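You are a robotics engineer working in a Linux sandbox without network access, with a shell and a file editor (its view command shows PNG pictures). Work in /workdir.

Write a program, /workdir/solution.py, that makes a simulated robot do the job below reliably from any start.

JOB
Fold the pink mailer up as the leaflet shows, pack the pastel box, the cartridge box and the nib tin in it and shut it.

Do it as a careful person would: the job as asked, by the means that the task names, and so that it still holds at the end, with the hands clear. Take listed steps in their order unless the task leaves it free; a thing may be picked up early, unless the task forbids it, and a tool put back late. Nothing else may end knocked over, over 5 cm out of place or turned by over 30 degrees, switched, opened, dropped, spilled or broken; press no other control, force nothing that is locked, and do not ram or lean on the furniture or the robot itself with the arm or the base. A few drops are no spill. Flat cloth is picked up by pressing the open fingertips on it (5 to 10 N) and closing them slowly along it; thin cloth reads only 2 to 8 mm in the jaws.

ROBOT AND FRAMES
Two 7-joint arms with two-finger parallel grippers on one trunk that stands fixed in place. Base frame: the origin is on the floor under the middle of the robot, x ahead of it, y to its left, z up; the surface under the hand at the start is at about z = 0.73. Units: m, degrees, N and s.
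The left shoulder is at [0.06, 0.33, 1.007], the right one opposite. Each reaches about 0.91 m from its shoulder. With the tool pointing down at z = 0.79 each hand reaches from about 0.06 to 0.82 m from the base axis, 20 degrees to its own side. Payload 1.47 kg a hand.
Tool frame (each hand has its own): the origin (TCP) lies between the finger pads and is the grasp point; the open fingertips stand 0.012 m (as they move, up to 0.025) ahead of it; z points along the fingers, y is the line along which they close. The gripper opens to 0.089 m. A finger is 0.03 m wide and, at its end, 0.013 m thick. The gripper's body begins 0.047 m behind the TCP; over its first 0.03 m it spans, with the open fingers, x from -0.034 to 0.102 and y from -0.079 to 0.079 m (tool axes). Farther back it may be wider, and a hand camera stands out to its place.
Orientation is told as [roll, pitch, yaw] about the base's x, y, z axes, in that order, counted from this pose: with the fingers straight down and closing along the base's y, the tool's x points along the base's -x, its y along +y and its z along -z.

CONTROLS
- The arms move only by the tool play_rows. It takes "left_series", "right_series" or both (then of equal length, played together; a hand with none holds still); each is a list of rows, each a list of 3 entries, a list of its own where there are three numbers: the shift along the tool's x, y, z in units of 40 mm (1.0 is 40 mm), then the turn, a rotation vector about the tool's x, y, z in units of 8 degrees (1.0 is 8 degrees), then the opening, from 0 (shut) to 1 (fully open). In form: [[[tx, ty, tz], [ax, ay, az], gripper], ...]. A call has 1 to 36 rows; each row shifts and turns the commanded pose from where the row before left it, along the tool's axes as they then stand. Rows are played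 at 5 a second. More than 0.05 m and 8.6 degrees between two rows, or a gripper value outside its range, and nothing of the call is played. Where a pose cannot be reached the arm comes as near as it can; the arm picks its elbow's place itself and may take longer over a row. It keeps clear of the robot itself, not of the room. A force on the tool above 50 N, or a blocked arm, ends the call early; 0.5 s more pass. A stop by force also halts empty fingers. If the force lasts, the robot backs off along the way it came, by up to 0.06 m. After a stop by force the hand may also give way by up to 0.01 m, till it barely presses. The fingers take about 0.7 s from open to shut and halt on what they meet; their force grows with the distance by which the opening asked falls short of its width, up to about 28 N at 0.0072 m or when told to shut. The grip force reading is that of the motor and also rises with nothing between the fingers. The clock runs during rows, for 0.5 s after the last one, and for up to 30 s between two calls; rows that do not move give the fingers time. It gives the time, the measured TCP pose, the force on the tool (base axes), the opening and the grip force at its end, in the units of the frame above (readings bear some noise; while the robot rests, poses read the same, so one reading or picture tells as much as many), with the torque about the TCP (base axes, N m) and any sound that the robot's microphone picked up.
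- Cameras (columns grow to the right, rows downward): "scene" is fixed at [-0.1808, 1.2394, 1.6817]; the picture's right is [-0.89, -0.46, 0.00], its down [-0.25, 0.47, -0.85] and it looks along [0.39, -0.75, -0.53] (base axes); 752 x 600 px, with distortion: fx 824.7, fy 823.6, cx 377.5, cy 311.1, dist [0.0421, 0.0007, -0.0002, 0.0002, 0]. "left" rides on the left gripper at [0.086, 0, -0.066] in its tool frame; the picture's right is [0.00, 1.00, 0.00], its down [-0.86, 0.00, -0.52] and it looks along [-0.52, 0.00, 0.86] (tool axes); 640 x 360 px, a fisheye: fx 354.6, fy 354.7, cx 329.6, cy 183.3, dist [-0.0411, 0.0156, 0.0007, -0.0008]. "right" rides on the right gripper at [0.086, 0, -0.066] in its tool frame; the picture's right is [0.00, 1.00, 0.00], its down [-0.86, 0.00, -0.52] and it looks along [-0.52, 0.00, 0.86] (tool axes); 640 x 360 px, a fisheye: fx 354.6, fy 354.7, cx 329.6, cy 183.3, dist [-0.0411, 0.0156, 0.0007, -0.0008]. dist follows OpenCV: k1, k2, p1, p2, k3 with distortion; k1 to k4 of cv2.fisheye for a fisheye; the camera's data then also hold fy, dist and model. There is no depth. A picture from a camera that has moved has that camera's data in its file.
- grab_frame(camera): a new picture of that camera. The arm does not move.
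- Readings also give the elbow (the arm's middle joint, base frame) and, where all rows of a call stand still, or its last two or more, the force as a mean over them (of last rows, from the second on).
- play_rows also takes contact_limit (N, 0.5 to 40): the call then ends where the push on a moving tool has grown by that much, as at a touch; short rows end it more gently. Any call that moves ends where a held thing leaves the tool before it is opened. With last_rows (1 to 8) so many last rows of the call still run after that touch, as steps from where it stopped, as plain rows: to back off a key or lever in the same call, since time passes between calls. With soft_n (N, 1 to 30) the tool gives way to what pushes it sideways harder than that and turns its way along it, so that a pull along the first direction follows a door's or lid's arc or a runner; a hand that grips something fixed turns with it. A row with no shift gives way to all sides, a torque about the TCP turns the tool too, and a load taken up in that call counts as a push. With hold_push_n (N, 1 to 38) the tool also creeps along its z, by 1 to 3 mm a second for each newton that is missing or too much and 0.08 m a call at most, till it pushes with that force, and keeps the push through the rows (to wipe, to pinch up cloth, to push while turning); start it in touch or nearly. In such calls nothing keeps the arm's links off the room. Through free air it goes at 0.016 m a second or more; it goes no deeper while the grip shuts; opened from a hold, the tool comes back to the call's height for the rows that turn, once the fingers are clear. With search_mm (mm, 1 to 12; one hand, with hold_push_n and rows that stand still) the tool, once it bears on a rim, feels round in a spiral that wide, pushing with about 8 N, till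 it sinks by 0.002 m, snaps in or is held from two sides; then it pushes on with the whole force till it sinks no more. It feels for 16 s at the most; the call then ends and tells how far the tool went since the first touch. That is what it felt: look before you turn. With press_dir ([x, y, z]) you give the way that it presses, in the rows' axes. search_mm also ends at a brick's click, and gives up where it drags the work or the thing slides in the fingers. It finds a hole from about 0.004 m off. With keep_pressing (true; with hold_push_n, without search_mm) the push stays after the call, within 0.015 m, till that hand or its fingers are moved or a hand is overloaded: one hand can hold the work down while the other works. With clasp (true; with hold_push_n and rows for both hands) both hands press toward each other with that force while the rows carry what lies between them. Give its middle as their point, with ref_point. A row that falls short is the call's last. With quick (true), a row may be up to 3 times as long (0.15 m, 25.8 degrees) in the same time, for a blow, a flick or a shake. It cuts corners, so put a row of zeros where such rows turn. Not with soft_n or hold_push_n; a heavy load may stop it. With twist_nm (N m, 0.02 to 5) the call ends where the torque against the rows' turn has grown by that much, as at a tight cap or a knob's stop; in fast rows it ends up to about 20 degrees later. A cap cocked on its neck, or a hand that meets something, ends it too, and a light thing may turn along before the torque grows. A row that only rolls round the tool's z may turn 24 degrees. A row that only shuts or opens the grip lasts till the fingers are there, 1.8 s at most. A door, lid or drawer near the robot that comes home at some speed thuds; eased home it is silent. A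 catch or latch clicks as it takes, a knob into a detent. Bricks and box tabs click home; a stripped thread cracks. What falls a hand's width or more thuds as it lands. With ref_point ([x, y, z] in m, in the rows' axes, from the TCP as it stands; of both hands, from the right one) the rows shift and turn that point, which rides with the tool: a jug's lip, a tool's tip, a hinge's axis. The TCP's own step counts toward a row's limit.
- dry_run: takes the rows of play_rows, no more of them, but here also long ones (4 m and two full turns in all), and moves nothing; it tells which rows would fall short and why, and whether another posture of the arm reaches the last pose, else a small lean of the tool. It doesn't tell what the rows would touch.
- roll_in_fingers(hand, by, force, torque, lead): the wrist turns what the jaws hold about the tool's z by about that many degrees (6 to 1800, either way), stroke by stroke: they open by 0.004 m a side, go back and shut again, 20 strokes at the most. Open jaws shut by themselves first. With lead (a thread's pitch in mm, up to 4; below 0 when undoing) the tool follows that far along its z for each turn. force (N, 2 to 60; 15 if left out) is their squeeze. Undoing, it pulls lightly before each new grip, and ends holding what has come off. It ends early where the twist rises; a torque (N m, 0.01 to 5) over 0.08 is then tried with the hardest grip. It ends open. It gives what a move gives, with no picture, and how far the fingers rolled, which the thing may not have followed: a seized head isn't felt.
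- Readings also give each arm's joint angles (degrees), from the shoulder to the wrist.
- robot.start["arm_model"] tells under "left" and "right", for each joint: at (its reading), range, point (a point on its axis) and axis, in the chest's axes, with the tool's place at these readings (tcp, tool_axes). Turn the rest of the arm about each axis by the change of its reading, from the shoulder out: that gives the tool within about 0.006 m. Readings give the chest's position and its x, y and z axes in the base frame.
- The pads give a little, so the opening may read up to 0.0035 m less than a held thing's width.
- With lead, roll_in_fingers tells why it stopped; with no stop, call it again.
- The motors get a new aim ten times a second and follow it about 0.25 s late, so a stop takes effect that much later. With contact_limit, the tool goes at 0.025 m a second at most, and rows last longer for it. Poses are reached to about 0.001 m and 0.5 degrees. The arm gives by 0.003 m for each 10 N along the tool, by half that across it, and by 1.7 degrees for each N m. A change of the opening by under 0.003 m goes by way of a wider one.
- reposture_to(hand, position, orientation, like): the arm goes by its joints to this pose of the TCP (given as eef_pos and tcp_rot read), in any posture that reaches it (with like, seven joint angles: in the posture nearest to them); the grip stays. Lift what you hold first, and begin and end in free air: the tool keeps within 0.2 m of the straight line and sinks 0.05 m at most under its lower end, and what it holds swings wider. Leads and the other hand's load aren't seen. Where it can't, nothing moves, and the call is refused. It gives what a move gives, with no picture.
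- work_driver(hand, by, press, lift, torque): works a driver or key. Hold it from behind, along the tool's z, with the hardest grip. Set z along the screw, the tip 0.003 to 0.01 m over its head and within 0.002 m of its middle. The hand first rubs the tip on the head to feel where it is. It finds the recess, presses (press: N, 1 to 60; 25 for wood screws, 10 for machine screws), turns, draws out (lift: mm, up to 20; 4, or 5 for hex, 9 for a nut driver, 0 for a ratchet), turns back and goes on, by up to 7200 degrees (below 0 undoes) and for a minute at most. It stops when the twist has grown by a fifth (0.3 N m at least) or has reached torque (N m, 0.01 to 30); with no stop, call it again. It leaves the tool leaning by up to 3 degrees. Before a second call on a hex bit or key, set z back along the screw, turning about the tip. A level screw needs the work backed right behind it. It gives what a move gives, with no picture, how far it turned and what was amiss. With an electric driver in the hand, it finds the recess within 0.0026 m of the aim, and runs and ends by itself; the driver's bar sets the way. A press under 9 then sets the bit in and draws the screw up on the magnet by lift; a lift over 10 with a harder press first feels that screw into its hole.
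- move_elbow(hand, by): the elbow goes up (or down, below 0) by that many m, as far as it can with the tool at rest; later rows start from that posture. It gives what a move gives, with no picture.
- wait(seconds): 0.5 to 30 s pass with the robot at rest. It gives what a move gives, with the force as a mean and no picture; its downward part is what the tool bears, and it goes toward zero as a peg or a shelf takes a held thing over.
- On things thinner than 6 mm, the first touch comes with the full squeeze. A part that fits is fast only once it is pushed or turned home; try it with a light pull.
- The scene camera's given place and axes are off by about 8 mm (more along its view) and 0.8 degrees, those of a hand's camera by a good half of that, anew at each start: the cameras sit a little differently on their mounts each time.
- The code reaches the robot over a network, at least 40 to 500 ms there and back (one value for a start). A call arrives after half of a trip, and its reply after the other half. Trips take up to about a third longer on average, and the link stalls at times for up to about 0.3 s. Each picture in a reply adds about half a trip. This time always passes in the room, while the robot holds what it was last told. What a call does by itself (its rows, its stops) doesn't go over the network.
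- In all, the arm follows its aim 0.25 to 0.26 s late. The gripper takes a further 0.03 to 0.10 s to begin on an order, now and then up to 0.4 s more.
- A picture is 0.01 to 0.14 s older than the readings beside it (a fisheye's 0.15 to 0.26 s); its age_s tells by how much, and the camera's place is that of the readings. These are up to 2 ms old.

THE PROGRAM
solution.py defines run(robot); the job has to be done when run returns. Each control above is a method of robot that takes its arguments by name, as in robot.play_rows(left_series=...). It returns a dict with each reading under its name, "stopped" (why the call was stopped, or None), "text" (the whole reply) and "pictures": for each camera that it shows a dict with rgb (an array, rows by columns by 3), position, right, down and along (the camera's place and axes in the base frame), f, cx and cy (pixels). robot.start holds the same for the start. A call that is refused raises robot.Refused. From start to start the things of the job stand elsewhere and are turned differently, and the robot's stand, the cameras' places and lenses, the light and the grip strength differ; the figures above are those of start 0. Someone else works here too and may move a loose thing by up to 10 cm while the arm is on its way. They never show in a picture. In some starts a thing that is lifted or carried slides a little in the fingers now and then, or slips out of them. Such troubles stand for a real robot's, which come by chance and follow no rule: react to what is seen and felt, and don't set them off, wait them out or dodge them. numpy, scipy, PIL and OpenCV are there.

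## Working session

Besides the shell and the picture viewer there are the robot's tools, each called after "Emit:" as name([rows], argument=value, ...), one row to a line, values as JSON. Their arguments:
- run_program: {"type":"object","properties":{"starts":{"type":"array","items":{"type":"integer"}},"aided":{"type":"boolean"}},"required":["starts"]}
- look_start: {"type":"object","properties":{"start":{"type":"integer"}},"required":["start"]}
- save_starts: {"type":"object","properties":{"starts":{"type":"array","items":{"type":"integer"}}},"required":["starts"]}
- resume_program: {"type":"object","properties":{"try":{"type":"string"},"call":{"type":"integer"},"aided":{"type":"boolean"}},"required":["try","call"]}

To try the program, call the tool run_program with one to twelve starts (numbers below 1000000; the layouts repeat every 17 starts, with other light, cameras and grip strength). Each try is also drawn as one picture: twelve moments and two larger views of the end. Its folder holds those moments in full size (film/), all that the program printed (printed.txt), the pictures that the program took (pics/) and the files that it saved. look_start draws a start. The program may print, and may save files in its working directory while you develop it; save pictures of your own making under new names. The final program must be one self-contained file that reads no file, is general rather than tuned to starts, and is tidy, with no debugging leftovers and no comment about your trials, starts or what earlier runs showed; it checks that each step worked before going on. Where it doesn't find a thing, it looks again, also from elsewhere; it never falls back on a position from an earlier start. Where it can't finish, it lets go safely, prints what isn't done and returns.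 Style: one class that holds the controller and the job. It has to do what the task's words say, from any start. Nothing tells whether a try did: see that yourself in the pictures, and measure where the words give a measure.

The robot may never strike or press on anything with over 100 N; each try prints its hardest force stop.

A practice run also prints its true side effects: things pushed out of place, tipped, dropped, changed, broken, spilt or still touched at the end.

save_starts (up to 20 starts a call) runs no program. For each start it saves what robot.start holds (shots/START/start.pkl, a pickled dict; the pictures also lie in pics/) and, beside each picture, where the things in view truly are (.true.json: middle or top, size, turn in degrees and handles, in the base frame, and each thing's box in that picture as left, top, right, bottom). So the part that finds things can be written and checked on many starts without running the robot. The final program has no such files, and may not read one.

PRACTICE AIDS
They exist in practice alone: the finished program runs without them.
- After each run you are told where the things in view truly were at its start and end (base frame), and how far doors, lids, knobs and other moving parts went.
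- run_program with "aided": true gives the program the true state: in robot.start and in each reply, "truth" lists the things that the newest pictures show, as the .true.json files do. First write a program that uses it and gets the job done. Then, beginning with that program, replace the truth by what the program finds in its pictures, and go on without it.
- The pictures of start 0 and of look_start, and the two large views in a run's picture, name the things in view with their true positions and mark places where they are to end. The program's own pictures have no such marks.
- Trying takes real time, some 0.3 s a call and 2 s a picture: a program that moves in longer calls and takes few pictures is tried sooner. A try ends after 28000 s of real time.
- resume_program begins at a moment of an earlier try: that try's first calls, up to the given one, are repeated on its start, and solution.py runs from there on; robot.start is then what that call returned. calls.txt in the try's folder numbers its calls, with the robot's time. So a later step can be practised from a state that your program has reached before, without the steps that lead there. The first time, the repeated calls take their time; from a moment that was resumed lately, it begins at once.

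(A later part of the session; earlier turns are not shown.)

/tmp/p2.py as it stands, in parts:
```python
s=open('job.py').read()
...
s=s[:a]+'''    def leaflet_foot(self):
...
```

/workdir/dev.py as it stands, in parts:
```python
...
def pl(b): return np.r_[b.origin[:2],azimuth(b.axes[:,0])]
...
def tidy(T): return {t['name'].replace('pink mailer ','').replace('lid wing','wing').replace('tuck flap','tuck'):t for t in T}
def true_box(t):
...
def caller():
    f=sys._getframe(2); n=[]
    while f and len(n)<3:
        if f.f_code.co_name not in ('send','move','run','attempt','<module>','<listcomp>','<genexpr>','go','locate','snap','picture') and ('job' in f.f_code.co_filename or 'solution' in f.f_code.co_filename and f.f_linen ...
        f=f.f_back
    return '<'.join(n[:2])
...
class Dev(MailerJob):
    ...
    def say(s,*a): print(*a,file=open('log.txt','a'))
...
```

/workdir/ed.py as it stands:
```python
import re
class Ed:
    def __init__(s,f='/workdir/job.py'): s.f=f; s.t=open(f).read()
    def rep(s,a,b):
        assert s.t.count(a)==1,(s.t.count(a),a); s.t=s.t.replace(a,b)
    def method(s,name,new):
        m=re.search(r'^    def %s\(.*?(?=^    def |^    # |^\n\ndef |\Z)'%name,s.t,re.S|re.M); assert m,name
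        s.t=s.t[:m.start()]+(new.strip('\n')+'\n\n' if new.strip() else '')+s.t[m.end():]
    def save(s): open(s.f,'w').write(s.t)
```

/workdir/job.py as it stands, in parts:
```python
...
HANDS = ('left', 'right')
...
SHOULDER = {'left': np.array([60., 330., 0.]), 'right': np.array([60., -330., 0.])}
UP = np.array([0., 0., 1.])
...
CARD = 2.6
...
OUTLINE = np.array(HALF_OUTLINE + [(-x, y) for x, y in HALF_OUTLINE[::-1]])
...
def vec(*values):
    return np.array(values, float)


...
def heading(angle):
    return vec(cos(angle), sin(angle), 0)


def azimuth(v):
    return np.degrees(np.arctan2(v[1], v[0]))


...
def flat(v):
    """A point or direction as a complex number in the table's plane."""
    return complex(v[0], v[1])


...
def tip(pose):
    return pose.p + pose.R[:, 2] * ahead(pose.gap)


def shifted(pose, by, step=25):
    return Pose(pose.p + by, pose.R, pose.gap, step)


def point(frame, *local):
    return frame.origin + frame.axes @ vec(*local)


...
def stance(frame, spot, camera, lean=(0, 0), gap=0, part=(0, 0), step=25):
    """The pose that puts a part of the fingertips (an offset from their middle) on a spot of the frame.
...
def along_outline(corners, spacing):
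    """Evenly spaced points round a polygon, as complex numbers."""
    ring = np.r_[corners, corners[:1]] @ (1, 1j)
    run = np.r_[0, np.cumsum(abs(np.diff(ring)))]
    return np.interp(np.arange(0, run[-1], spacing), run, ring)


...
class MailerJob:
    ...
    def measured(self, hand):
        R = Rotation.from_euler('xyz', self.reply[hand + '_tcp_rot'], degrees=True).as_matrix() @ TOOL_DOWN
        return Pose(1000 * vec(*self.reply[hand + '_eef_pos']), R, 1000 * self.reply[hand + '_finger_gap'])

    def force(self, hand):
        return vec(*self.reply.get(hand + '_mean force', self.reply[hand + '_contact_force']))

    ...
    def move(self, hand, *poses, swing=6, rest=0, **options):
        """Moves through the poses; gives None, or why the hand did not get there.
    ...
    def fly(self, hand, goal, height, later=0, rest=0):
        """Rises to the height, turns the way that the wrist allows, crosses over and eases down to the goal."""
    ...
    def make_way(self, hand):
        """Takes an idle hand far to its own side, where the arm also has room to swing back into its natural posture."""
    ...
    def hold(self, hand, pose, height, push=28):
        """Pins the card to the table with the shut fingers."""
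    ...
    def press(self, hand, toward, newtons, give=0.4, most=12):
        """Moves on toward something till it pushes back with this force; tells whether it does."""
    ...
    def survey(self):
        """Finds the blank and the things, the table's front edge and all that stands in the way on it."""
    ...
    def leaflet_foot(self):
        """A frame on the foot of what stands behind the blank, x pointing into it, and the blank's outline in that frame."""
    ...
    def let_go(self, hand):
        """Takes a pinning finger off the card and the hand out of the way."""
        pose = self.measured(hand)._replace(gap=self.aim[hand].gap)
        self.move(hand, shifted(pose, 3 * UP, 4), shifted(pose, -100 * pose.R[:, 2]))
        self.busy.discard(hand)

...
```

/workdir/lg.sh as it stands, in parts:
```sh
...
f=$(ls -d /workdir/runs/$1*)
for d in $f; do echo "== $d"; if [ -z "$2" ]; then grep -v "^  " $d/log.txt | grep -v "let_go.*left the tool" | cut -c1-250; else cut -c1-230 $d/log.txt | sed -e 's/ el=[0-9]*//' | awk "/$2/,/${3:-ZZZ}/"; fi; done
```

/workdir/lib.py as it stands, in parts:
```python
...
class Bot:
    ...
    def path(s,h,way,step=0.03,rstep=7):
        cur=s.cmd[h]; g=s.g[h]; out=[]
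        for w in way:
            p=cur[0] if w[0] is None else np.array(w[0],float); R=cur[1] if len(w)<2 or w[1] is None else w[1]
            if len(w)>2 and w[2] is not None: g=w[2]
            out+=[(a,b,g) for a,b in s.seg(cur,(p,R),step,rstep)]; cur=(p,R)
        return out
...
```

```bash
cd /workdir; for r in 122_start16 123_start16 125_start16 126_start16; do echo "== $r: $(grep -h import runs/$r/solution.py | tr '\n' ' ')"; done; cat t3.py | head -60; echo ------; cat t6.py | head -90
```

```text
== 122_start16: import sys; sys.path.insert(0,'/workdir') from t3 import * 
== 123_start16: import sys; sys.path.insert(0,'/workdir') from t3 import * 
== 125_start16: import sys; sys.path.insert(0,'/workdir') from t3 import * 
== 126_start16: import sys; sys.path.insert(0,'/workdir') from t3 import * 
from dev import *
class T(Dev):
    def tell(s,tag='',cams=('scene',)):
        t={}
        for c in cams: t.update(tidy(s.robot.grab_frame(camera=c)['truth']))
        b=true_box(t); l=t.get('mailer leaflet'); c=None
        if b: rim=flat(b.origin)+flat(b.axes[:,0])*along_outline(OUTLINE,3); c=np.round(rim[rim.real.argmax()])
        s.say('TRUE',tag,'t=%.0f'%s.reply['time'],b and pl(b),c,t.get('pink mailer',{}).get('foot_top_z'),l and (l['centre'][:2],l['yaw']),'L',tip(s.measured('left')),s.force('left'),'R',tip(s.measured('right')),s.force('right'))
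    on=False
    def send(s,h,path,**kw):
        t=super().send(h,path,**kw)
        if s.on:
            s.k+=1
            if s.k%8==0: s.tell()
        return t
    def test(s):
        s.survey(); foot,rim=s.leaflet_foot(); s.say('TRUE foot',pl(foot),rim.real.max().round(1)); s.mark('surveyed')
        s.on=True; s.k=2; s.free_blank(foot,rim); s.on=False
        s.make_way('left'); s.make_way('right'); s.tell('end',('scene','right'))
------
import re,sys,glob,numpy as np
for d in sorted(glob.glob('runs/%s_*'%sys.argv[1])):
    L=open(d+'/log.txt').read().split('\n'); box=None; print(d)
    for l in L:
        if l.startswith('SEE') :
            m=re.search(r'\[([^\]]*)\] err \[([^\]]*)\]',l)
            if m:
                b=np.array(m[1].split(),float); e=np.array(m[2].split(),float); yaw=np.radians(b[2]-e[2]); A=np.array([[np.cos(yaw),-np.sin(yaw)],[np.sin(yaw),np.cos(yaw)]])
                box=(b[:2]-A@e[:2],A,b[2]-e[2]); seen=b
        if re.search(r'shove:\d+<pack',l) and 'tip=' in l and '<shove' not in l:
            t=re.search(r'tip=\[([^\]]*)\]',l)[1]; z=float(t.split()[2])
            if z<27: print('    finger',t,re.search(r'err=\[[^\]]*\] F=\[[^\]]*\]',l)[0])
        if l.startswith('THING') and 'packed_at' in l:
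            m=re.search(r'(pastel|cartridge|nib).*?(\[[^\]]*\]|None) ([\d.]+) \(\[([^\]]*)\], ([-\d.]+), (\d+)',l)
            if not m: print(l); continue
            c=1000*np.array(m[4].split(','),float); p=(c[:2]-box[0])@box[1]; y=(float(m[5])-box[2]-90+90)%180-90
            s=''
            if m[2]!='None':
                v=np.array(m[2][1:-1].split(),float); yy=np.radians(seen[2]); q=(v[:2]-seen[:2])@np.array([[np.cos(yy),-np.sin(yy)],[np.sin(yy),np.cos(yy)]]); s='seen %.1f %.1f yaw %.1f'%(*q,(v[2]-seen[2])%180-90)
            print('  %-9s true %.1f %.1f yaw %.1f z %.0f tilt %s | %s like %s'%(m[1],*p,y,c[2],m[6],s,m[3]))
        if l.startswith('PEEK') and ' end ' in l: print('  ',l)
```

```bash
cd /workdir; for r in 122_start16 123_start16 123_start3; do echo "=== $r";  grep -v "fly:\|^THING" runs/$r/log.txt | sed -e 's/ q=\[[^]]*\]//; s/ el=[0-9]*//' | cut -c1-150 | head -36; done
```

```text
=== 122_start16
SEE 12 r calibrate:549<survey:568 [ 565.2 -213.8   47.3] err [-0.   0.3 -0.2] q=0.98/0.3 
TRUE 11 [0.565, -0.213, 0.733] 47.0 [0.73, 0.735] ([0.813, -0.191, 0.863], -90.0, 0)
TRUE 12 [0.565, -0.214, 0.732] 47.0 [0.73, 0.735] ([0.813, -0.191, 0.863], -90.0, 0)
CORNER (733.4635230283684-95.67724302296119j) 232.0
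MARK surveyed call 13 t 31.9 wall 47
TRUE [ 567.1 -221.2   47. ] [0.73, 0.735] None
  17 r t=42 hold:390<free_blank:770 tip=[53.6 20.2  5.7] err=[-0.2 -0.5  5.5] F=[0.3 1.1 3.4] gap=0.3 oF=[-0.6 -0.4  0.2]
  18 r t=44 hold:396<free_blank:770 tip=[56.2 18.8  5.3] err=[ 2.3 -1.9 11.1] F=[-5.5  3.  25.6] gap=0.3 oF=[-1.1 -0.4 -0.4]
TRUE [ 568.3 -222.3   48. ] [0.73, 0.733] None
  20 r t=46 hold:396<free_blank:770 tip=[54.6 20.1  5.4] err=[ 2.1 -1.4 14. ] F=[-3.9  3.8 29. ] gap=0.3 oF=[ 0.2 -0.1 -0.5]
  21 r t=48 hold:396<free_blank:770 tip=[54.6 19.9  5.3] err=[ 3.  -2.4 15.6] F=[-0.7  1.4 20.1] gap=0.3 oF=[ 0.1 -0.4 -0.3]
TRUE [ 566.9 -221.5   48.7] [0.73, 0.733] None
  23 r t=50 hold:396<free_blank:770 tip=[54.4 19.9  4.5] err=[ 3.  -2.7 19.4] F=[-5.3  3.  27.3] gap=0.3 oF=[ 0.2 -0.1  0.8]
  24 r t=52 hold:396<free_blank:770 tip=[54.8 19.7  4.5] err=[ 4.6 -3.6 21.7] F=[-5.5  3.9 29.9] gap=0.3 oF=[0.6 0.8 0. ]
TRUE [ 567.9 -221.1   49.1] [0.73, 0.733] None
!  27 left free_blank:773 stopped in row 8 (left hand): the force on the tool passed its limit at 54 N (the readings are from after the stop) (hand on
  27 l t=60 free_blank:773 tip=[186.4 -22.9  48.8] err=[0. 0. 0.] F=[ 6.1  6.9 19.7] gap=0.0 oF=[-3.4 -1.5 12.1]
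TRUE [ 570.  -232.    50.7] [0.73, 0.734] ([0.812, -0.195, 0.863], -90.0, 0)
  29 l t=64 free_blank:780 tip=[188.1 -19.3  53. ] err=[-0.9  6.5  4.3] F=[0.3 3.3 5.2] gap=0.0 oF=[-0.1 -0.9  6. ]
  30 l t=67 free_blank:780 tip=[189.4 -21.1  53.2] err=[-2.4  7.6  4.5] F=[0.3 4.7 6.2] gap=0.0 oF=[ 0.3 -1.8  6. ]
TRUE [ 565.8 -237.2   51.8] [0.73, 0.734] ([0.808, -0.196, 0.863], -89.0, 0)
  32 l t=70 free_blank:780 tip=[192.3 -24.8  52.5] err=[-2.1  6.8  3.9] F=[1.9 3.6 6.2] gap=0.0 oF=[-1.4 -0.3  7.5]
  33 l t=73 free_blank:780 tip=[194.9 -27.8  52.5] err=[-2.3  6.7  3.8] F=[1.3 3.1 5.8] gap=0.0 oF=[-1.6 -0.8  7.2]
TRUE [ 562.2 -242.6   52.9] [0.73, 0.735] ([0.803, -0.197, 0.863], -88.0, 0)
  35 l t=77 free_blank:780 tip=[197.3 -30.7  52.4] err=[-2.7  6.8  3.7] F=[-0.1  3.1  6.1] gap=0.0 oF=[-1.8 -0.1  7.6]
  36 l t=79 free_blank:780 tip=[200.2 -33.2  51.7] err=[-2.5  7.2  3. ] F=[0.1 2.6 4.8] gap=0.0 oF=[-1.2  0.4  6.9]
TRUE [ 569.2 -242.6   52.2] [0.73, 0.734] ([0.811, -0.198, 0.863], -88.0, 0)
  38 l t=84 free_blank:780 tip=[203.8 -37.8  51.4] err=[-1.6  5.6  2.7] F=[0.  1.9 3.4] gap=0.0 oF=[-1.4  0.5  7.1]
  39 l t=87 free_blank:780 tip=[206.6 -41.9  50.7] err=[-1.7  4.5  1.9] F=[-0.4  0.7  0.9] gap=0.0 oF=[-1.6  0.9  7. ]
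TRUE [ 578.8 -240.9   51.2] [0.73, 0.734] ([0.821, -0.198, 0.863], -89.0, 0)
  41 r t=91 free_blank:780 tip=[47.9 10.4  3.6] err=[2.4 2.4 0.7] F=[-1.3  1.5  6.5] gap=0.3 oF=[-0.1 -0.   0.2]
  42 r t=94 free_blank:780 tip=[44.7 13.8  3.5] err=[2.  2.9 0.6] F=[-1.3  1.8  6.3] gap=0.3 oF=[ 0.1 -0.3 -0. ]
TRUE [ 580.4 -240.1   51.3] [0.73, 0.734] ([0.822, -0.196, 0.863], -89.0, 0)
  44 r t=98 free_blank:780 tip=[42.7 16.2  3.6] err=[2.7 2.4 0.7] F=[-1.1  1.5  6.2] gap=0.3 oF=[0.  0.1 0. ]
  45 r t=101 free_blank:780 tip=[39.5 19.   3.6] err=[2.2 2.3 0.7] F=[-0.2  0.9  5.8] gap=0.3 oF=[ 0.  -0.2 -0.1]
TRUE [ 584.4 -241.1   51.3] [0.73, 0.735] ([0.826, -0.195, 0.863], -89.0, 0)
=== 123_start16
TRUE t=4 [ 559. -192.   47.] [0.73, 0.735] None overlap None L [ 439.2  145.4 1023.6] [ 0.  -0.3  0.1] R [ 398.9 -430.9 1010.3] [-0.5  0.1  0.1]
  5 l t=12 hold:390 tip=[  0.  149.    2.9] err=[ 0.  -2.4  5.3] F=[-0.5  0.9 10.7] gap=10.2 oF=[-0.5  0.7  0. ]
  6 l t=14 hold:396 tip=[  0.  148.8   2.7] err=[ 0.1 -2.7 11.1] F=[ 0.9  5.9 20.9] gap=10.2 oF=[ 0.1 -0.  -0.1]
  7 l t=15 hold:396 tip=[  0.1 148.6   2.6] err=[-0.  -4.4 14. ] F=[-0.2  6.2 23.3] gap=10.2 oF=[-1.   0.3 -0.4]
  8 l t=17 hold:396 tip=[  0.1 148.5   2.6] err=[ 0.  -6.  16.3] F=[ 0.5  5.3 25.2] gap=10.2 oF=[-0.2 -0.3  0.5]
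  9 l t=20  tip=[  0.4 148.1   2.4] err=[ 0.3 -6.3 16.1] F=[ 0.2  9.6 35.3] gap=10.3 oF=[ 0.   0.2 -0.2]
TRUE t=20 [ 562.9 -202.4   47.1] [0.73, 0.735] None overlap None L [450.9 -90.7 732.4] [-6.9  6.7 35.3] R [ 398.2 -430.5 1010.9] [-0.1  0.1 -0.2]
  13 r t=30  tip=[168.2  -4.5  19.7] err=[-0.1  1.9 -0.2] F=[-0.3  0.2  0.8] gap=0.1 oF=[-0.6 -0.   1.3]
!  14 right  stopped in row 16 (right hand): the force on the tool changed by as much as was asked; the commanded pose now lies on the row's line, as 
  14 r t=34  tip=[196.3 -35.   20.9] err=[0. 0. 0.] F=[-0.1 -1.1  0.4] gap=0.1 oF=[0.6 1.3 2.7]
TRUE t=34 [ 571.6 -206.2   46.7] [0.73, 0.735] ([0.819, -0.186], -92.0) overlap 15.9 L [451.9 -90.9 733.2] [-0.5  1.3  2.7] R [722.1 -82.3 750.9] [ 0.
  16 r t=38  tip=[195.9 -28.8  21.3] err=[-0.9 -0.5  0.4] F=[-0.1  0.1  0.2] gap=0.1 oF=[ 0.4 -0.1  0.4]
  17 r t=42  tip=[199.2 -32.4  20.6] err=[-1.  -0.5 -0.3] F=[-0.3  0.3  0.7] gap=0.1 oF=[0.1 0.3 0.7]
TRUE t=42 [ 582.2 -210.2   47.4] [0.73, 0.735] ([0.827, -0.186], -92.0) overlap 17.2 L [452.2 -91.1 733.3] [-0.1  0.3  0.7] R [731.8 -83.4 750.6] [-0.
  19 r t=47  tip=[198.1 -28.1  19.5] err=[-0.8 -0.7 -1.4] F=[-0.3  0.7  0.9] gap=0.1 oF=[0.1 0.1 0.6]
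  20 r t=51  tip=[201.9 -32.   20.1] err=[-0.4 -1.  -0.8] F=[-0.2  0.6  0.9] gap=0.1 oF=[0.2 0.1 0.6]
TRUE t=51 [ 591.3 -208.5   46.2] [0.73, 0.735] ([0.837, -0.186], -93.0) overlap 17.2 L [452.2 -91.1 733.3] [0.1 0.2 0.6] R [742.6 -83.3 750.1] [-0.6  
  22 r t=55  tip=[197.7 -26.   20.6] err=[-1.2 -1.  -0.3] F=[-0.3  0.5  0.7] gap=0.1 oF=[0.1 0.1 0.5]
  23 r t=59  tip=[200.9 -28.2  20.7] err=[-1.5  0.4 -0.2] F=[-2.7  2.2  2.8] gap=0.1 oF=[0.2 0.1 0.5]
TRUE t=59 [ 597.1 -207.9   45.3] [0.73, 0.735] ([0.843, -0.186], -93.0) overlap 18.9 L [452.1 -91.1 733.3] [0.1 0.2 0.5] R [750.8 -83.1 750.7] [-3.5 -
  25 r t=64  tip=[199.6 -24.6  20.6] err=[-2.2  0.8 -0.3] F=[-5.9  3.6  4.1] gap=0.1 oF=[0.  0.2 0.4]
  26 r t=68  tip=[201.9 -26.5  20.8] err=[-3.1  2.2 -0.1] F=[-11.2   6.2   6.3] gap=0.1 oF=[0.1 0.1 0.1]
TRUE t=68 [ 609.2 -217.7   47.8] [0.73, 0.735] ([0.854, -0.182], -90.0) overlap 19.6 L [451.9 -91.1 733.4] [0.  0.1 0.1] R [758.  -83.1 750.8] [-12.3 
  28 r t=72  tip=[199.8 -19.6  20.9] err=[-4.1  3.7  0. ] F=[-12.2   8.3   6.3] gap=0.1 oF=[-0.1 -0.  -0. ]
  29 r t=75  tip=[199.9 -19.6  20.9] err=[-4.5  4.3  0. ] F=[-14.7   9.6   7.2] gap=0.1 oF=[ 0.1 -0.1  0.1]
TRUE t=75 [ 609.  -218.2   47.4] [0.73, 0.735] ([0.854, -0.182], -90.0) overlap 20.1 L [451.8 -91.2 733.4] [0.1 0.  0.1] R [758.1 -82.8 750.9] [-17.  
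  31 r t=79  tip=[200.6 -18.   20.9] err=[-4.2  4.1  0. ] F=[-12.3   8.2   6.2] gap=0.1 oF=[-0.  -0.1  0.2]
  32 r t=83  tip=[200.7 -17.9  20.9] err=[-4.7  4.7  0. ] F=[-11.9   8.8   6.1] gap=0.1 oF=[0.1 0.1 0.2]
TRUE t=83 [ 608.8 -218.6   47. ] [0.73, 0.735] ([0.854, -0.182], -90.0) overlap 20.8 L [451.9 -91.2 733.4] [0.  0.2 0.2] R [758.  -82.6 750.9] [-14.5 
  34 r t=87  tip=[201.3 -16.4  20.9] err=[-5.1  5.2  0. ] F=[-14.   10.6   7.2] gap=0.1 oF=[ 0.  -0.1 -0. ]
  35 r t=90  tip=[201.4 -16.4  21.2] err=[-4.6  4.8  0.3] F=[-14.3   9.9   7.2] gap=0.1 oF=[-0.1  0.2 -0.1]
TRUE t=90 [ 608.2 -218.8   46.4] [0.73, 0.735] ([0.854, -0.182], -90.0) overlap 21.5 L [451.8 -91.2 733.4] [-0.1  0.1 -0.1] R [758.  -82.4 751.2] [-17
  37 r t=95  tip=[202.2 -14.4  21.2] err=[-4.2  4.4  0.3] F=[-12.1   8.8   6.2] gap=0.1 oF=[0.1 0.2 0.2]
  38 r t=98  tip=[202.2 -14.3  21.2] err=[-4.6  4.9  0.3] F=[-14.2  10.2   7.1] gap=0.1 oF=[ 0.1  0.1 -0.1]
TRUE t=98 [ 607.8 -218.6   45.9] [0.73, 0.735] ([0.854, -0.182], -90.0) overlap 22.1 L [451.8 -91.2 733.4] [-0.   0.1 -0.1] R [758.  -82.3 751.2] [-17
  40 r t=102  tip=[202.5 -13.   21.2] err=[-4.2  4.5  0.3] F=[-12.    9.1   6.3] gap=0.1 oF=[0.1 0.  0.1]
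=== 123_start3
TRUE t=4 [595. -99. 138.] [0.73, 0.735] None overlap None L [ 451.7  208.4 1018.1] [-0.1  0.2  0.4] R [ 399.1 -430.5 1009.9] [ 0.  -0.  -0.4]
  5 l t=11 hold:390 tip=[ 33.9 149.4   3. ] err=[-2.5 -0.4  5.4] F=[-0.2 -0.3  7.8] gap=9.4 oF=[ 0.4 -0.7 -0.1]
  6 l t=12 hold:396 tip=[ 33.5 149.5   2.8] err=[-2.8 -0.2 11.2] F=[ 5.7 -0.5 17.6] gap=9.4 oF=[-0.4 -0.4 -0.4]
  7 l t=13 hold:396 tip=[ 33.3 149.5   2.7] err=[-4.4 -0.1 15.2] F=[ 4.5 -1.6 19.1] gap=9.4 oF=[ 0.3  0.4 -0.4]
  8 l t=14 hold:396 tip=[ 33.2 149.4   2.7] err=[-5.5  0.2 18.9] F=[ 4.6  0.5 26.9] gap=9.4 oF=[ 0.4  0.1 -0.5]
  9 l t=17  tip=[ 33.1 149.5   2.5] err=[-5.7  0.3 18.7] F=[11.1 -0.9 35. ] gap=10.1 oF=[ 0.  -0.1 -0.1]
TRUE t=17 [598.6 -95.5 136.8] [0.73, 0.735] None overlap None L [ 470.3 -188.   732.5] [-7.6  8.1 35. ] R [ 398.7 -430.1 1010.3] [ 0.1  0.1 -0.1]
!  13 right  the left wrist leant on something, up to 4 N stopped in row 1 (right hand): the arm was blocked (hand on the other arm); the commanded po
  13 r t=22  tip=[-145.4   11.6  117.3] err=[0. 0. 0.] F=[ 0.6 -0.2  0.7] gap=0.0 oF=[-1.4  0.   0.2]
!  14 right  the right wrist leant on something, up to 5 N stopped in row 11 (left hand): the arm was blocked (hand on something outside); the command
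  14 r t=25  tip=[-157.8   -0.2   96.3] err=[0. 0. 0.] F=[ 0.1 -0.1 -0.2] gap=0.0 oF=[-0.2 -0.5  0. ]
TRUE t=25 [600.9 -94.  136.1] [0.73, 0.735] ([0.853, -0.213], -90.0) overlap 20.2 L [ 472.2 -189.1  733.4] [0.5 0.2 0. ] R [ 713.8 -203.3  826.3] [ 0.
  16 r t=28  tip=[-159.9   -2.8   97. ] err=[0.8 0.3 0.7] F=[ 0.1 -0.   0.1] gap=0.0 oF=[-0.   0.   0.5]
  17 r t=32  tip=[-163.8   -6.    96.8] err=[0.5 0.6 0.5] F=[-0.1 -0.  -0.1] gap=0.0 oF=[ 0.1 -0.1  0.3]
TRUE t=32 [603.  -88.4 134.8] [0.73, 0.735] ([0.853, -0.213], -90.0) overlap 19.8 L [ 472.2 -188.6  733.4] [-0.1  0.1  0.3] R [ 723.  -203.3  826.8] [
  19 r t=36  tip=[-169.8   -7.9   96.8] err=[0.4 0.5 0.5] F=[-0.2 -0.1  0.1] gap=0.0 oF=[-0.   0.1  0.6]
  20 r t=39  tip=[-173.1  -11.1   96.8] err=[0.6 0.9 0.5] F=[-0.  -0.   0.1] gap=0.0 oF=[-0.1  0.1  0.4]
TRUE t=39 [606.2 -82.8 133.2] [0.73, 0.735] ([0.853, -0.213], -90.0) overlap 19.8 L [ 472.2 -188.6  733.3] [-0.1 -0.1  0.4] R [ 732.8 -203.4  826.8] [
  22 r t=43  tip=[-178.1  -13.3   96.7] err=[0.5 0.9 0.4] F=[ 0.  -0.1 -0.2] gap=0.0 oF=[0.2 0.  0.6]
  23 r t=46  tip=[-181.   -17.1   96.7] err=[0.9 0.8 0.4] F=[ 0.  -0.1 -0. ] gap=0.0 oF=[-0.1  0.1  0.3]
TRUE t=46 [608.8 -78.3 131.9] [0.73, 0.735] ([0.853, -0.213], -90.0) overlap 19.6 L [ 472.3 -188.7  733.5] [-0.  -0.2  0.3] R [ 742.6 -203.1  826.7] [
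  25 r t=50  tip=[-186.2  -19.1   97. ] err=[0.3 1.6 0.7] F=[-0.2 -0.  -0.1] gap=0.0 oF=[-0.   0.   0.5]
  26 r t=54  tip=[-189.1  -23.    97.1] err=[0.7 1.5 0.8] F=[ 0.  -0.1 -0.2] gap=0.0 oF=[-0.   0.1  0.5]
TRUE t=54 [609.1 -76.4 131.9] [0.73, 0.735] ([0.853, -0.212], -90.0) overlap 19.9 L [ 472.3 -188.7  733.4] [-0.1 -0.1  0.5] R [ 752.2 -203.7  827.1] [
  28 r t=57  tip=[-193.6  -25.1   97.1] err=[0.8 1.7 0.8] F=[-0.1  0.  -0.1] gap=0.0 oF=[-0.  -0.1  0.5]
  29 r t=61  tip=[-196.9  -29.1   97. ] err=[0.8 1.3 0.7] F=[ 0.1 -0.2 -0. ] gap=0.0 oF=[-0.1 -0.   0.5]
TRUE t=61 [609.4 -74.9 131.7] [0.73, 0.735] ([0.853, -0.212], -90.0) overlap 19.7 L [ 472.3 -188.7  733.4] [ 0.1 -0.   0.5] R [ 762.3 -203.5  827. ] [
TRUE t=61 [609.4 -74.9 131.7] [0.73, 0.735] ([0.853, -0.212], -90.0) overlap 19.7 L [ 472.3 -188.7  733.4] [ 0.1 -0.   0.5] R [ 762.3 -203.5  827. ] [
```

```bash
cd /workdir; cat > t15.py <<'EOF'
from dev import *
FOOT={16:714,3:754,5:866}
class T(Dev):
    def tell(s,tag='',cams=('scene',)):
        t={}
        for c in cams: t.update(tidy(s.robot.grab_frame(camera=c)['truth']))
        b=true_box(t); l=t.get('mailer leaflet'); c=None; o=None
        if b: rim=flat(b.origin)+flat(b.axes[:,0])*along_outline(OUTLINE,3); c=np.round(rim[rim.real.argmax()])
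        if b and l: o=round(((rim-1000*complex(*l['centre'][:2]))/flat(heading(l['yaw']+90))).real.max()+99,1)
        s.say('TRUE',tag,'t=%.0f'%s.reply['time'],b and pl(b),c,t.get('pink mailer',{}).get('foot_top_z'),l and (l['centre'][:2],l['yaw']),'overlap',o,'L',tip(s.measured('left')),s.force('left'),'R',tip(s.measured('right')),s.force('right'))
        return b,l
    def test(s):
        for h in HANDS: s.make_way(h)
        s.box,l=s.tell(); assert s.box
        foot={555:714,592:754,637:866}[min((555,592,637),key=lambda x:abs(x-s.box.origin[0]))]
        rim=flat(s.box.origin)+flat(s.box.axes[:,0])*along_outline(OUTLINE,3); corner=rim[rim.real>rim.real.max()-6].mean()
        spots=np.array([flat(point(s.box,x,y,0)) for x in range(-70,71,5) for y in range(-34,35,4)])
        pin=spots[(abs(spots.imag-corner.imag)+0.2*abs(corner.real-spots.real-230)).argmin()]
        out=azimuth(SHOULDER['left']-vec(pin.real,pin.imag,0)); lean=24
        s.hold('left',stance(s.table,(pin.real,pin.imag,CARD),out,lean*heading(out)[:2],4,15*heading(out)[:2]),110,38)
        s.box=s.tell('pinned')[0] or s.box
        rim=flat(s.box.origin)+flat(s.box.axes[:,0])*along_outline(OUTLINE,3); corner=rim[rim.real>rim.real.max()-6].mean()
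        way=(corner-pin)/abs(corner-pin); z=40
        face=pin+way*(foot+z*0.754-pin.real)/way.real; out=-135; lean=np.interp(abs(face-flat(SHOULDER['right'])),(700,880),(25,42))
        s.say('TRUE plan',pin,corner,face,lean)
        pose=stance(s.table,(face.real,face.imag,z),out,lean*heading(out)[:2])
        way=vec(way.real,way.imag,0)
        s.fly('right',shifted(pose,-45*way+25*UP),150)
        s.move('right',shifted(pose,-22*way,10),rest=1)
        gone=-22
        for k in range(24):
            push=-s.force('right')@way
            gone+=np.clip((22-push)/3,-2,4)
            s.move('right',shifted(pose,gone*way,2),rest=3)
            if k%2: s.tell('%.0f'%gone)
            if (tip(s.measured('right'))-tip(pose))@way>30: break
        s.move('right',shifted(pose,-40*way+40*UP,10)); s.make_way('right'); s.let_go('left'); s.make_way('left'); s.tell('end',('scene','right'))
EOF
cat > solution.py <<'EOF'
import sys; sys.path.insert(0,'/workdir')
from t15 import *
def run(robot): T(robot).test()
EOF
```

```text
(no output)
```

Emit:
run_program(starts=[16,3], aided=true)

```text
start 16: the program ran to its end; ended at 106 s after 57 calls; force stops 1, the hardest at 50 N; side effects: none; picture: runs/139_start16/film.png
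truly, at the start (base frame, m): pink mailer middle [0.555, -0.184, 0.733], turned 45.0 degrees; pastel box middle [0.329, 0.118, 0.739], turned 135.0 degrees; pink mailer inside top [0.552, -0.181, 0.734], turned 45.0 degrees; cartridge box middle [0.324, -0.17, 0.738], turned 38.0 degrees; nib tin middle [0.509, 0.168, 0.738], turned 154.0 degrees; pink mailer left wall top middle [0.452, -0.288, 0.733], turned to -0.1 degrees (shut 90.0, open 0.0); pink mailer left inner wall middle [0.43, -0.31, 0.733], turned to 0.2 degrees (shut 90.0, open 0.0); pink mailer left outer wall middle [0.473, -0.266, 0.733], turned to -0.1 degrees (shut 90.0, open 0.0); pink mailer left front ear middle [0.534, -0.312, 0.735], turned to -0.1 degrees (shut 90.0, open 0.0); teal art marker cap middle [0.42, 0.239, 0.74], turned 82.0 degrees; pink mailer left back ear middle [0.427, -0.207, 0.732], turned to 0.4 degrees (shut 90.0, open 0.0); yellow art marker cap middle [0.328, 0.236, 0.74], turned 102.0 degrees; orange art marker cap middle [0.436, 0.291, 0.74], turned 89.0 degrees; pink mailer front wall middle [0.609, -0.237, 0.735], turned to -0.1 degrees (shut 90.0, open 0.0); pink mailer left lid wing middle [0.379, -0.146, 0.732], turned to 0.6 degrees (shut 90.0, open 0.0); album spacer middle [0.414, -0.495, 0.747], turned -90.0 degrees
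truly, at the end (base frame, m): pink mailer middle [0.608, -0.211, 0.732], turned 46.0 degrees; pastel box middle [0.329, 0.118, 0.739], turned 135.0 degrees; pink mailer inside top [0.605, -0.208, 0.734], turned 46.0 degrees; cartridge box middle [0.315, -0.177, 0.738], turned 34.0 degrees; nib tin middle [0.509, 0.168, 0.738], turned 154.0 degrees; album spacer middle [0.414, -0.495, 0.747], turned -90.0 degrees; album spacer middle [0.37, -0.495, 0.747], turned -90.0 degrees; green art marker cap middle [0.429, 0.396, 0.74], turned 80.0 degrees; marker stand middle [0.4, 0.54, 0.761], turned -90.0 degrees; album spacer middle [0.326, -0.495, 0.747], turned -90.0 degrees; purple art marker cap middle [0.43, 0.342, 0.74], turned 98.0 degrees; spacer rest middle [0.348, -0.495, 0.738], turned 0.0 degrees; pink art marker cap middle [0.306, 0.392, 0.74], turned 103.0 degrees; album spacer middle [0.282, -0.495, 0.747], turned -90.0 degrees; red art marker cap middle [0.317, 0.347, 0.74], turned 87.0 degrees; pink mailer left inner wall middle [0.484, -0.337, 0.733], turned to 0.2 degrees (shut 90.0, open 0.0)
truly, parts that move: pink mailer left wall top turns from 90 (shut) to 0 (open) degrees: -0.1 at the start, -0.1 to -0.1 on the way, -0.1 at the end; pink mailer left inner wall turns from 90 (shut) to 0 (open) degrees: 0.2 at the start, 0.2 to 0.2 on the way, 0.2 at the end; pink mailer left outer wall turns from 90 (shut) to 0 (open) degrees: -0.1 at the start, -0.1 to 0.2 on the way, 0.1 at the end; pink mailer left front ear turns from 90 (shut) to 0 (open) degrees: -0.1 at the start, -0.1 to -0.1 on the way, -0.1 at the end; pink mailer left back ear turns from 90 (shut) to 0 (open) degrees: 0.4 at the start, 0.4 to 0.4 on the way, 0.4 at the end; pink mailer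 front wall turns from 90 (shut) to 0 (open) degrees: -0.1 at the start, -0.6 to -0 on the way, -0.5 at the end; pink mailer left lid wing turns from 90 (shut) to 0 (open) degrees: 0.6 at the start, 0.4 to 0.6 on the way, 0.4 at the end; pink mailer right back ear turns from 90 (shut) to 0 (open) degrees: 0.5 at the start, 0.5 to 0.7 on the way, 0.6 at the end

start 3: the program ran to its end; ended at 74 s after 47 calls; force stops 0; side effects: none; picture: runs/139_start3/film.png
truly, at the start (base frame, m): pink mailer middle [0.592, -0.103, 0.732], turned 139.0 degrees; pastel box middle [0.47, 0.104, 0.739], turned -73.0 degrees; pink mailer inside top [0.59, -0.106, 0.734], turned 139.0 degrees; cartridge box middle [0.673, -0.003, 0.738], turned 89.0 degrees; nib tin middle [0.614, 0.153, 0.738], turned 45.0 degrees; pink mailer lid middle [0.493, -0.218, 0.732], turned to 0.0 degrees (shut 90.0, open 0.0); pink mailer right lid wing middle [0.42, -0.154, 0.732], turned to 0.2 degrees (shut 90.0, open 0.0); pink mailer tuck flap middle [0.446, -0.272, 0.732], turned to 0.1 degrees (shut 90.0, open 0.0); pink mailer back wall middle [0.542, -0.161, 0.732], turned to 0.8 degrees (shut 90.0, open 0.0); pink mailer right back ear middle [0.463, -0.091, 0.732], turned to 0.1 degrees (shut 90.0, open 0.0); pink mailer left lid wing middle [0.566, -0.281, 0.732], turned to 0.3 degrees (shut 90.0, open 0.0); pink mailer left back ear middle [0.623, -0.23, 0.732], turned to 0.2 degrees (shut 90.0, open 0.0); yellow art marker cap middle [0.428, 0.186, 0.74], turned 102.0 degrees; blue art marker cap middle [0.407, 0.236, 0.74], turned 102.0 degrees; pink mailer right outer wall middle [0.505, -0.027, 0.733], turned to -0.1 degrees (shut 90.0, open 0.0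); teal art marker cap middle [0.52, 0.189, 0.74], turned 82.0 degrees
truly, at the end (base frame, m): pink mailer middle [0.663, -0.074, 0.733], turned 127.0 degrees; pastel box middle [0.466, 0.118, 0.739], turned -75.0 degrees; pink mailer inside top [0.66, -0.076, 0.734], turned 127.0 degrees; cartridge box middle [0.733, 0.039, 0.738], turned 127.0 degrees; nib tin middle [0.614, 0.153, 0.738], turned 45.0 degrees; marker stand middle [0.5, 0.49, 0.761], turned -90.0 degrees; pink art marker cap middle [0.406, 0.342, 0.74], turned 103.0 degrees; album spacer middle [0.382, -0.545, 0.747], turned -90.0 degrees; album spacer middle [0.426, -0.545, 0.747], turned -90.0 degrees; album spacer middle [0.47, -0.545, 0.747], turned -90.0 degrees; spacer rest middle [0.448, -0.545, 0.738], turned 0.0 degrees; red art marker cap middle [0.417, 0.297, 0.74], turned 87.0 degrees; album spacer middle [0.514, -0.545, 0.747], turned -90.0 degrees; green art marker cap middle [0.529, 0.346, 0.74], turned 80.0 degrees; purple art marker cap middle [0.53, 0.292, 0.74], turned 98.0 degrees; blue art marker cap middle [0.407, 0.236, 0.74], turned 102.0 degrees
truly, parts that move: pink mailer lid turns from 90 (shut) to 0 (open) degrees: 0 at the start, -0.2 to 0.3 on the way, 0.1 at the end; pink mailer right lid wing turns from 90 (shut) to 0 (open) degrees: 0.2 at the start, 0.2 to 0.6 on the way, 0.6 at the end; pink mailer tuck flap turns from 90 (shut) to 0 (open) degrees: 0.1 at the start, 0.1 to 0.1 on the way, 0.1 at the end; pink mailer back wall turns from 90 (shut) to 0 (open) degrees: 0.8 at the start, 0.5 to 1.2 on the way, 1 at the end; pink mailer right back ear turns from 90 (shut) to 0 (open) degrees: 0.1 at the start, 0.1 to 0.8 on the way, 0.8 at the end; pink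 mailer left lid wing turns from 90 (shut) to 0 (open) degrees: 0.3 at the start, 0.3 to 0.5 on the way, 0.5 at the end; pink mailer left back ear turns from 90 (shut) to 0 (open) degrees: 0.2 at the start, 0.2 to 0.5 on the way, 0.5 at the end; pink mailer right outer wall turns from 90 (shut) to 0 (open) degrees: -0.1 at the start, -0.1 to 0.3 on the way, -0.1 at the end
```

```bash
cd /workdir; grep -h "^TRUE\|^!" runs/139_start16/log.txt runs/139_start3/log.txt | cut -c1-240
```

```text
TRUE  t=8 [ 560. -198.   47.] (730-79j) [0.73, 0.735] None overlap None L [ 398.5  429.1 1010. ] [ 0.1 -0.1  0.1] R [ 398.3 -430.5 1011. ] [-0.  -0.1 -0. ]
TRUE pinned t=26 [ 567.7 -210.9   48.1] (735-89j) [0.73, 0.734] None overlap None L [ 594.1 -133.2  738.6] [-10.9  10.3  40.3] R [ 397.7 -429.7 1011.3] [-0.3 -0.6  0.6]
TRUE plan (582.8738593493231-123.61729664453311j) (732.1181869741454-89.25805869527812j) (744.16-86.48577564988243j) 27.47494144390702
!  15 right  the right wrist leant on something, up to 14 N stopped in row 5 (left hand): the force on the tool passed its limit at 50 N (the readings are from after the stop) (hand on the other arm); the commande
!  16 left  the left wrist leant on something, up to 9 N stopped in row 6 (left hand): the held thing left the tool; the commanded pose is now the measured one
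TRUE -14 t=40 [ 574.4 -210.8   48.3] (741-88j) [0.73, 0.735] ([0.818, -0.188], -91.0) overlap 20.5 L [ 596.5 -132.3  739. ] [-0.3 -0.4  1.2] R [729.6 -94.3 769. ] [0.2 0.7 0. ]
!  19 right  the right wrist leant on something, up to 7 N stopped in row 2 (left hand): the arm was blocked (hand on the other arm); the commanded pose is now the measured one
TRUE -6 t=46 [ 576.4 -213.1   48.3] (743-91j) [0.73, 0.735] ([0.82, -0.188], -91.0) overlap 20.5 L [ 598.8 -129.7  739.6] [0.8 0.2 0.5] R [733.7 -90.6 769.3] [0.6 0.1 0.1]
TRUE 2 t=51 [ 585.9 -207.1   46.6] (756-89j) [0.73, 0.735] ([0.831, -0.187], -92.0) overlap 20.8 L [ 597.6 -132.1  739.7] [ 0.1 -0.1  0.1] R [745.8 -87.1 769.3] [-1.3  0.5  1.8]
TRUE 10 t=56 [ 591.1 -202.7   45.3] (764-89j) [0.73, 0.735] ([0.837, -0.186], -93.0) overlap 21.1 L [ 597.6 -132.1  739.7] [ 0.1 -0.3  0.2] R [752.7 -85.4 768.7] [-0.7  0.3  1.6]
TRUE 18 t=60 [ 595.6 -199.2   44.2] (771-89j) [0.73, 0.735] ([0.842, -0.186], -93.0) overlap 22.8 L [ 597.4 -132.2  739.7] [-0.1 -0.  -0.1] R [761.3 -83.6 770.5] [-2.4 -0.7  2.7]
TRUE 26 t=64 [ 607.7 -208.3   46.8] (778-90j) [0.73, 0.735] ([0.853, -0.181], -90.0) overlap 23.6 L [ 597.3 -132.2  739.8] [ 0.2 -0.1 -0.1] R [767.2 -82.4 770.4] [-6.7 -2.   4.6]
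TRUE 32 t=69 [ 608.7 -208.5   46.9] (779-90j) [0.73, 0.735] ([0.854, -0.181], -90.0) overlap 23.5 L [ 597.1 -132.3  740. ] [ 0.  -0.3  0.1] R [769.  -82.  769.8] [-19.9  -7.3   8.3]
TRUE 33 t=73 [ 608.3 -208.2   46.3] (779-92j) [0.73, 0.735] ([0.854, -0.181], -90.0) overlap 24.2 L [ 597.  -132.3  740. ] [0.2 0.2 0. ] R [769.1 -81.6 769.8] [-20.3  -6.6   8.5]
TRUE 33 t=77 [ 607.9 -207.7   46. ] (780-92j) [0.73, 0.735] ([0.854, -0.18], -90.0) overlap 24.5 L [ 597.1 -132.3  740. ] [-0.  -0.3  0.1] R [769.3 -81.5 769.8] [-20.2  -6.7   8.4]
TRUE 33 t=81 [ 608.1 -207.    45.6] (780-92j) [0.73, 0.735] ([0.854, -0.18], -90.0) overlap 25.5 L [ 597.1 -132.3  740. ] [0.  0.3 0.1] R [769.3 -81.2 769.9] [-20.6  -5.7   7.7]
TRUE 33 t=85 [ 608.2 -207.5   45.7] (780-93j) [0.73, 0.735] ([0.854, -0.18], -90.0) overlap 25.4 L [ 597.  -132.3  740. ] [-0.1  0.1 -0.4] R [769.3 -80.6 769.8] [-21.3  -6.3   8.6]
TRUE 33 t=90 [ 608.1 -208.    45.6] (780-93j) [0.73, 0.735] ([0.854, -0.18], -90.0) overlap 25.5 L [ 597.  -132.3  740. ] [-0.1  0.  -0.1] R [769.3 -80.3 769.9] [-21.   -5.8   8.5]
TRUE end t=104 [ 608. -211.   46.] (780-95j) [0.73, 0.735] None overlap None L [ 400.8  430.6 1009.8] [-0.3  0.6  0. ] R [ 399.4 -429.6 1010.7] [ 0.2  0.2 -0.4]
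TRUE  t=8 [596. -96. 137.] (774-204j) [0.73, 0.735] None overlap None L [ 399.5  429.7 1010.3] [-0.2 -0.2  0.1] R [ 400.  -430.1 1009.5] [-0.3 -0.2  0. ]
TRUE pinned t=21 [603.8 -92.6 133.1] (774-212j) [0.73, 0.733] None overlap None L [ 633.7 -178.3  738.8] [-11.1  10.2  38.6] R [ 399.1 -430.  1010.1] [ 0.5  0.  -0.2]
TRUE plan (624.006814871217-168.60591105942672j) (771.2069319443459-211.0903811758799j) (784.16-214.82885804443723j) 28.141342646921064
TRUE -14 t=30 [610.5 -92.8 131.5] (777-217j) [0.73, 0.734] ([0.853, -0.224], -91.0) overlap 22.9 L [ 634.7 -177.5  739.1] [-3.5  4.6 28.2] R [ 768.5 -210.1  772. ] [-7.8 -0.5  4.5]
TRUE -6 t=34 [615.7 -93.2 131.8] (783-217j) [0.73, 0.735] ([0.86, -0.225], -91.0) overlap 21.6 L [ 635.4 -179.   738.9] [-1.   2.4 26.4] R [ 775.3 -211.3  772.1] [-10.7   0.1   5.1]
TRUE 2 t=37 [621.  -92.3 131.3] (787-217j) [0.73, 0.735] ([0.865, -0.225], -91.0) overlap 20.9 L [ 636.5 -179.8  738.7] [ 1.6 -1.  25.1] R [ 781.3 -211.7  772.3] [-13.5   1.3   5.7]
TRUE 8 t=40 [626.  -90.  130.9] (791-216j) [0.73, 0.735] ([0.871, -0.225], -91.0) overlap 18.9 L [ 637.2 -179.6  739.1] [ 3.1 -1.  24.7] R [ 786.7 -212.1  772.3] [-14.2   1.9   6.8]
TRUE 13 t=43 [631.2 -87.7 130.4] (795-215j) [0.73, 0.735] ([0.876, -0.225], -91.0) overlap 18.0 L [ 638.7 -178.6  739. ] [ 4.9 -1.2 24.1] R [ 792.  -212.2  772.3] [-12.8   2.7   5.7]
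TRUE 19 t=46 [636.8 -84.9 129.8] (799-214j) [0.73, 0.735] ([0.881, -0.226], -91.0) overlap 17.2 L [ 640.4 -176.9  738.9] [ 6.5 -0.2 23.5] R [ 797.2 -213.   772.3] [-13.9   3.8   6.5]
TRUE 24 t=50 [642.3 -83.6 129.1] (803-215j) [0.73, 0.735] ([0.886, -0.227], -91.0) overlap 16.2 L [ 640.8 -176.5  738.9] [ 7.   0.9 23.6] R [ 802.6 -214.7  772.5] [-13.5   3.8   6.2]
TRUE 29 t=53 [648.  -82.9 128.8] (808-215j) [0.73, 0.735] ([0.892, -0.229], -90.0) overlap 15.3 L [ 640.9 -176.5  738.9] [ 7.   0.8 24. ] R [ 807.9 -217.   772.5] [-13.2   3.8   6.5]
TRUE 35 t=56 [654.  -82.  127.9] (812-217j) [0.73, 0.735] ([0.897, -0.23], -90.0) overlap 14.3 L [ 641.  -176.4  738.9] [ 7.5  1.1 23.9] R [ 813.2 -218.8  772.7] [-13.4   3.    5.7]
!  43 left let_go:1010 stopped in row 10 (left hand): the held thing left the tool; the commanded pose is now the measured one
TRUE end t=74 [663. -74. 127.] (819-211j) [0.73, 0.735] None overlap None L [ 399.9  430.3 1011.4] [-0.4  0.1  0.1] R [ 399.6 -430.6 1010.9] [ 0.2  0.  -0.1]
```

```bash
cd /workdir; cp job.py job_v9.py; cat > /tmp/e.py <<'EOF'
import sys; sys.path.insert(0,'/workdir')
from ed import Ed
e=Ed()
e.rep("abs(missing) < max(1, 0.2 * newtons)","abs(missing) < np.clip(0.2 * newtons, 1, 3)")
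e.method('free_blank','''
    def free_blank(self, foot, rim):
        """Pins the blank and eases the leaflet back off its caught corner.

        Where the leaflet has gone as far as it may, the pinning finger drags both forward for another stroke.
        """
        y, way = rim.imag[rim.real > rim.real.max() - 6].mean(), foot.axes[:, 0]
        back = heading(azimuth((SHOULDER['left'] - point(foot, -260, y, 0)) @ foot.axes))
        lean = np.interp(abs(flat(point(foot, 0, y, 0) - SHOULDER['right'])), (720, 820), (28, 42))

        def on_board(x, step):
            return stance(foot, (x + 30, y, 40), 0, (-lean, -20), part=(15, 0), step=step)
        self.make_way('right')
        self.hold('left', stance(foot, (-260, y, CARD), azimuth(back), 24 * back[:2], 4, 15 * back[:2]), 110, 36)
        self.fly('right', shifted(on_board(-50, 25), 25 * UP), 150)
        x, felt = -16, []
        self.move('right', on_board(x, 10), rest=2)
        for _ in range(200):
            felt.append(-self.force('right') @ way)
            if max(felt) > 8 and max(felt[-5:]) < 5:
                break
            x += np.clip((15 - felt[-1]) / 3, -1, 2.5 if max(felt) < 3 else 1.2)
            if x > 36:
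                x = 4
                self.move('right', on_board(x - 4, 5))
                for _ in range(8):
                    self.move('left', shifted(self.aim['left'], -8 * way, 1.5), rest=2)
                    self.press('left', -UP, 38)
                felt = []
            self.move('right', on_board(x, 2), rest=7)
            self.press('left', -UP, 38)
        self.move('right', shifted(self.aim['right'], 40 * (UP - way), 10))
        self.make_way('right')
        self.let_go('left')
''')
e.save()
EOF
python3 /tmp/e.py; cat > t16.py <<'EOF'
from t15 import *
class U(T):
    on=False
    def send(s,h,path,**kw):
        t=super().send(h,path,**kw)
        if s.on and (h=='right' or 'free_blank' in caller().split('<')[0]):
            s.k+=1
            if s.k%5==0: s.tell()
            if s.k>75: s.on=False; raise RuntimeError('enough')
        return t
    def test(s):
        s.survey(); foot,rim=s.leaflet_foot(); s.say('TRUE foot',pl(foot),rim.real.max().round(1))
        s.on=True; s.k=0
        try: s.free_blank(foot,rim)
        except RuntimeError as e:
            print(e); s.move('right',shifted(s.aim['right'],vec(-40,0,40),10)); s.let_go('left')
        s.on=False
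        s.make_way('left'); s.make_way('right'); s.tell('end',('scene','right'))
EOF
cat > solution.py <<'EOF'
import sys; sys.path.insert(0,'/workdir')
from t16 import *
def run(robot): U(robot).test()
EOF
```

```text
(no output)
```

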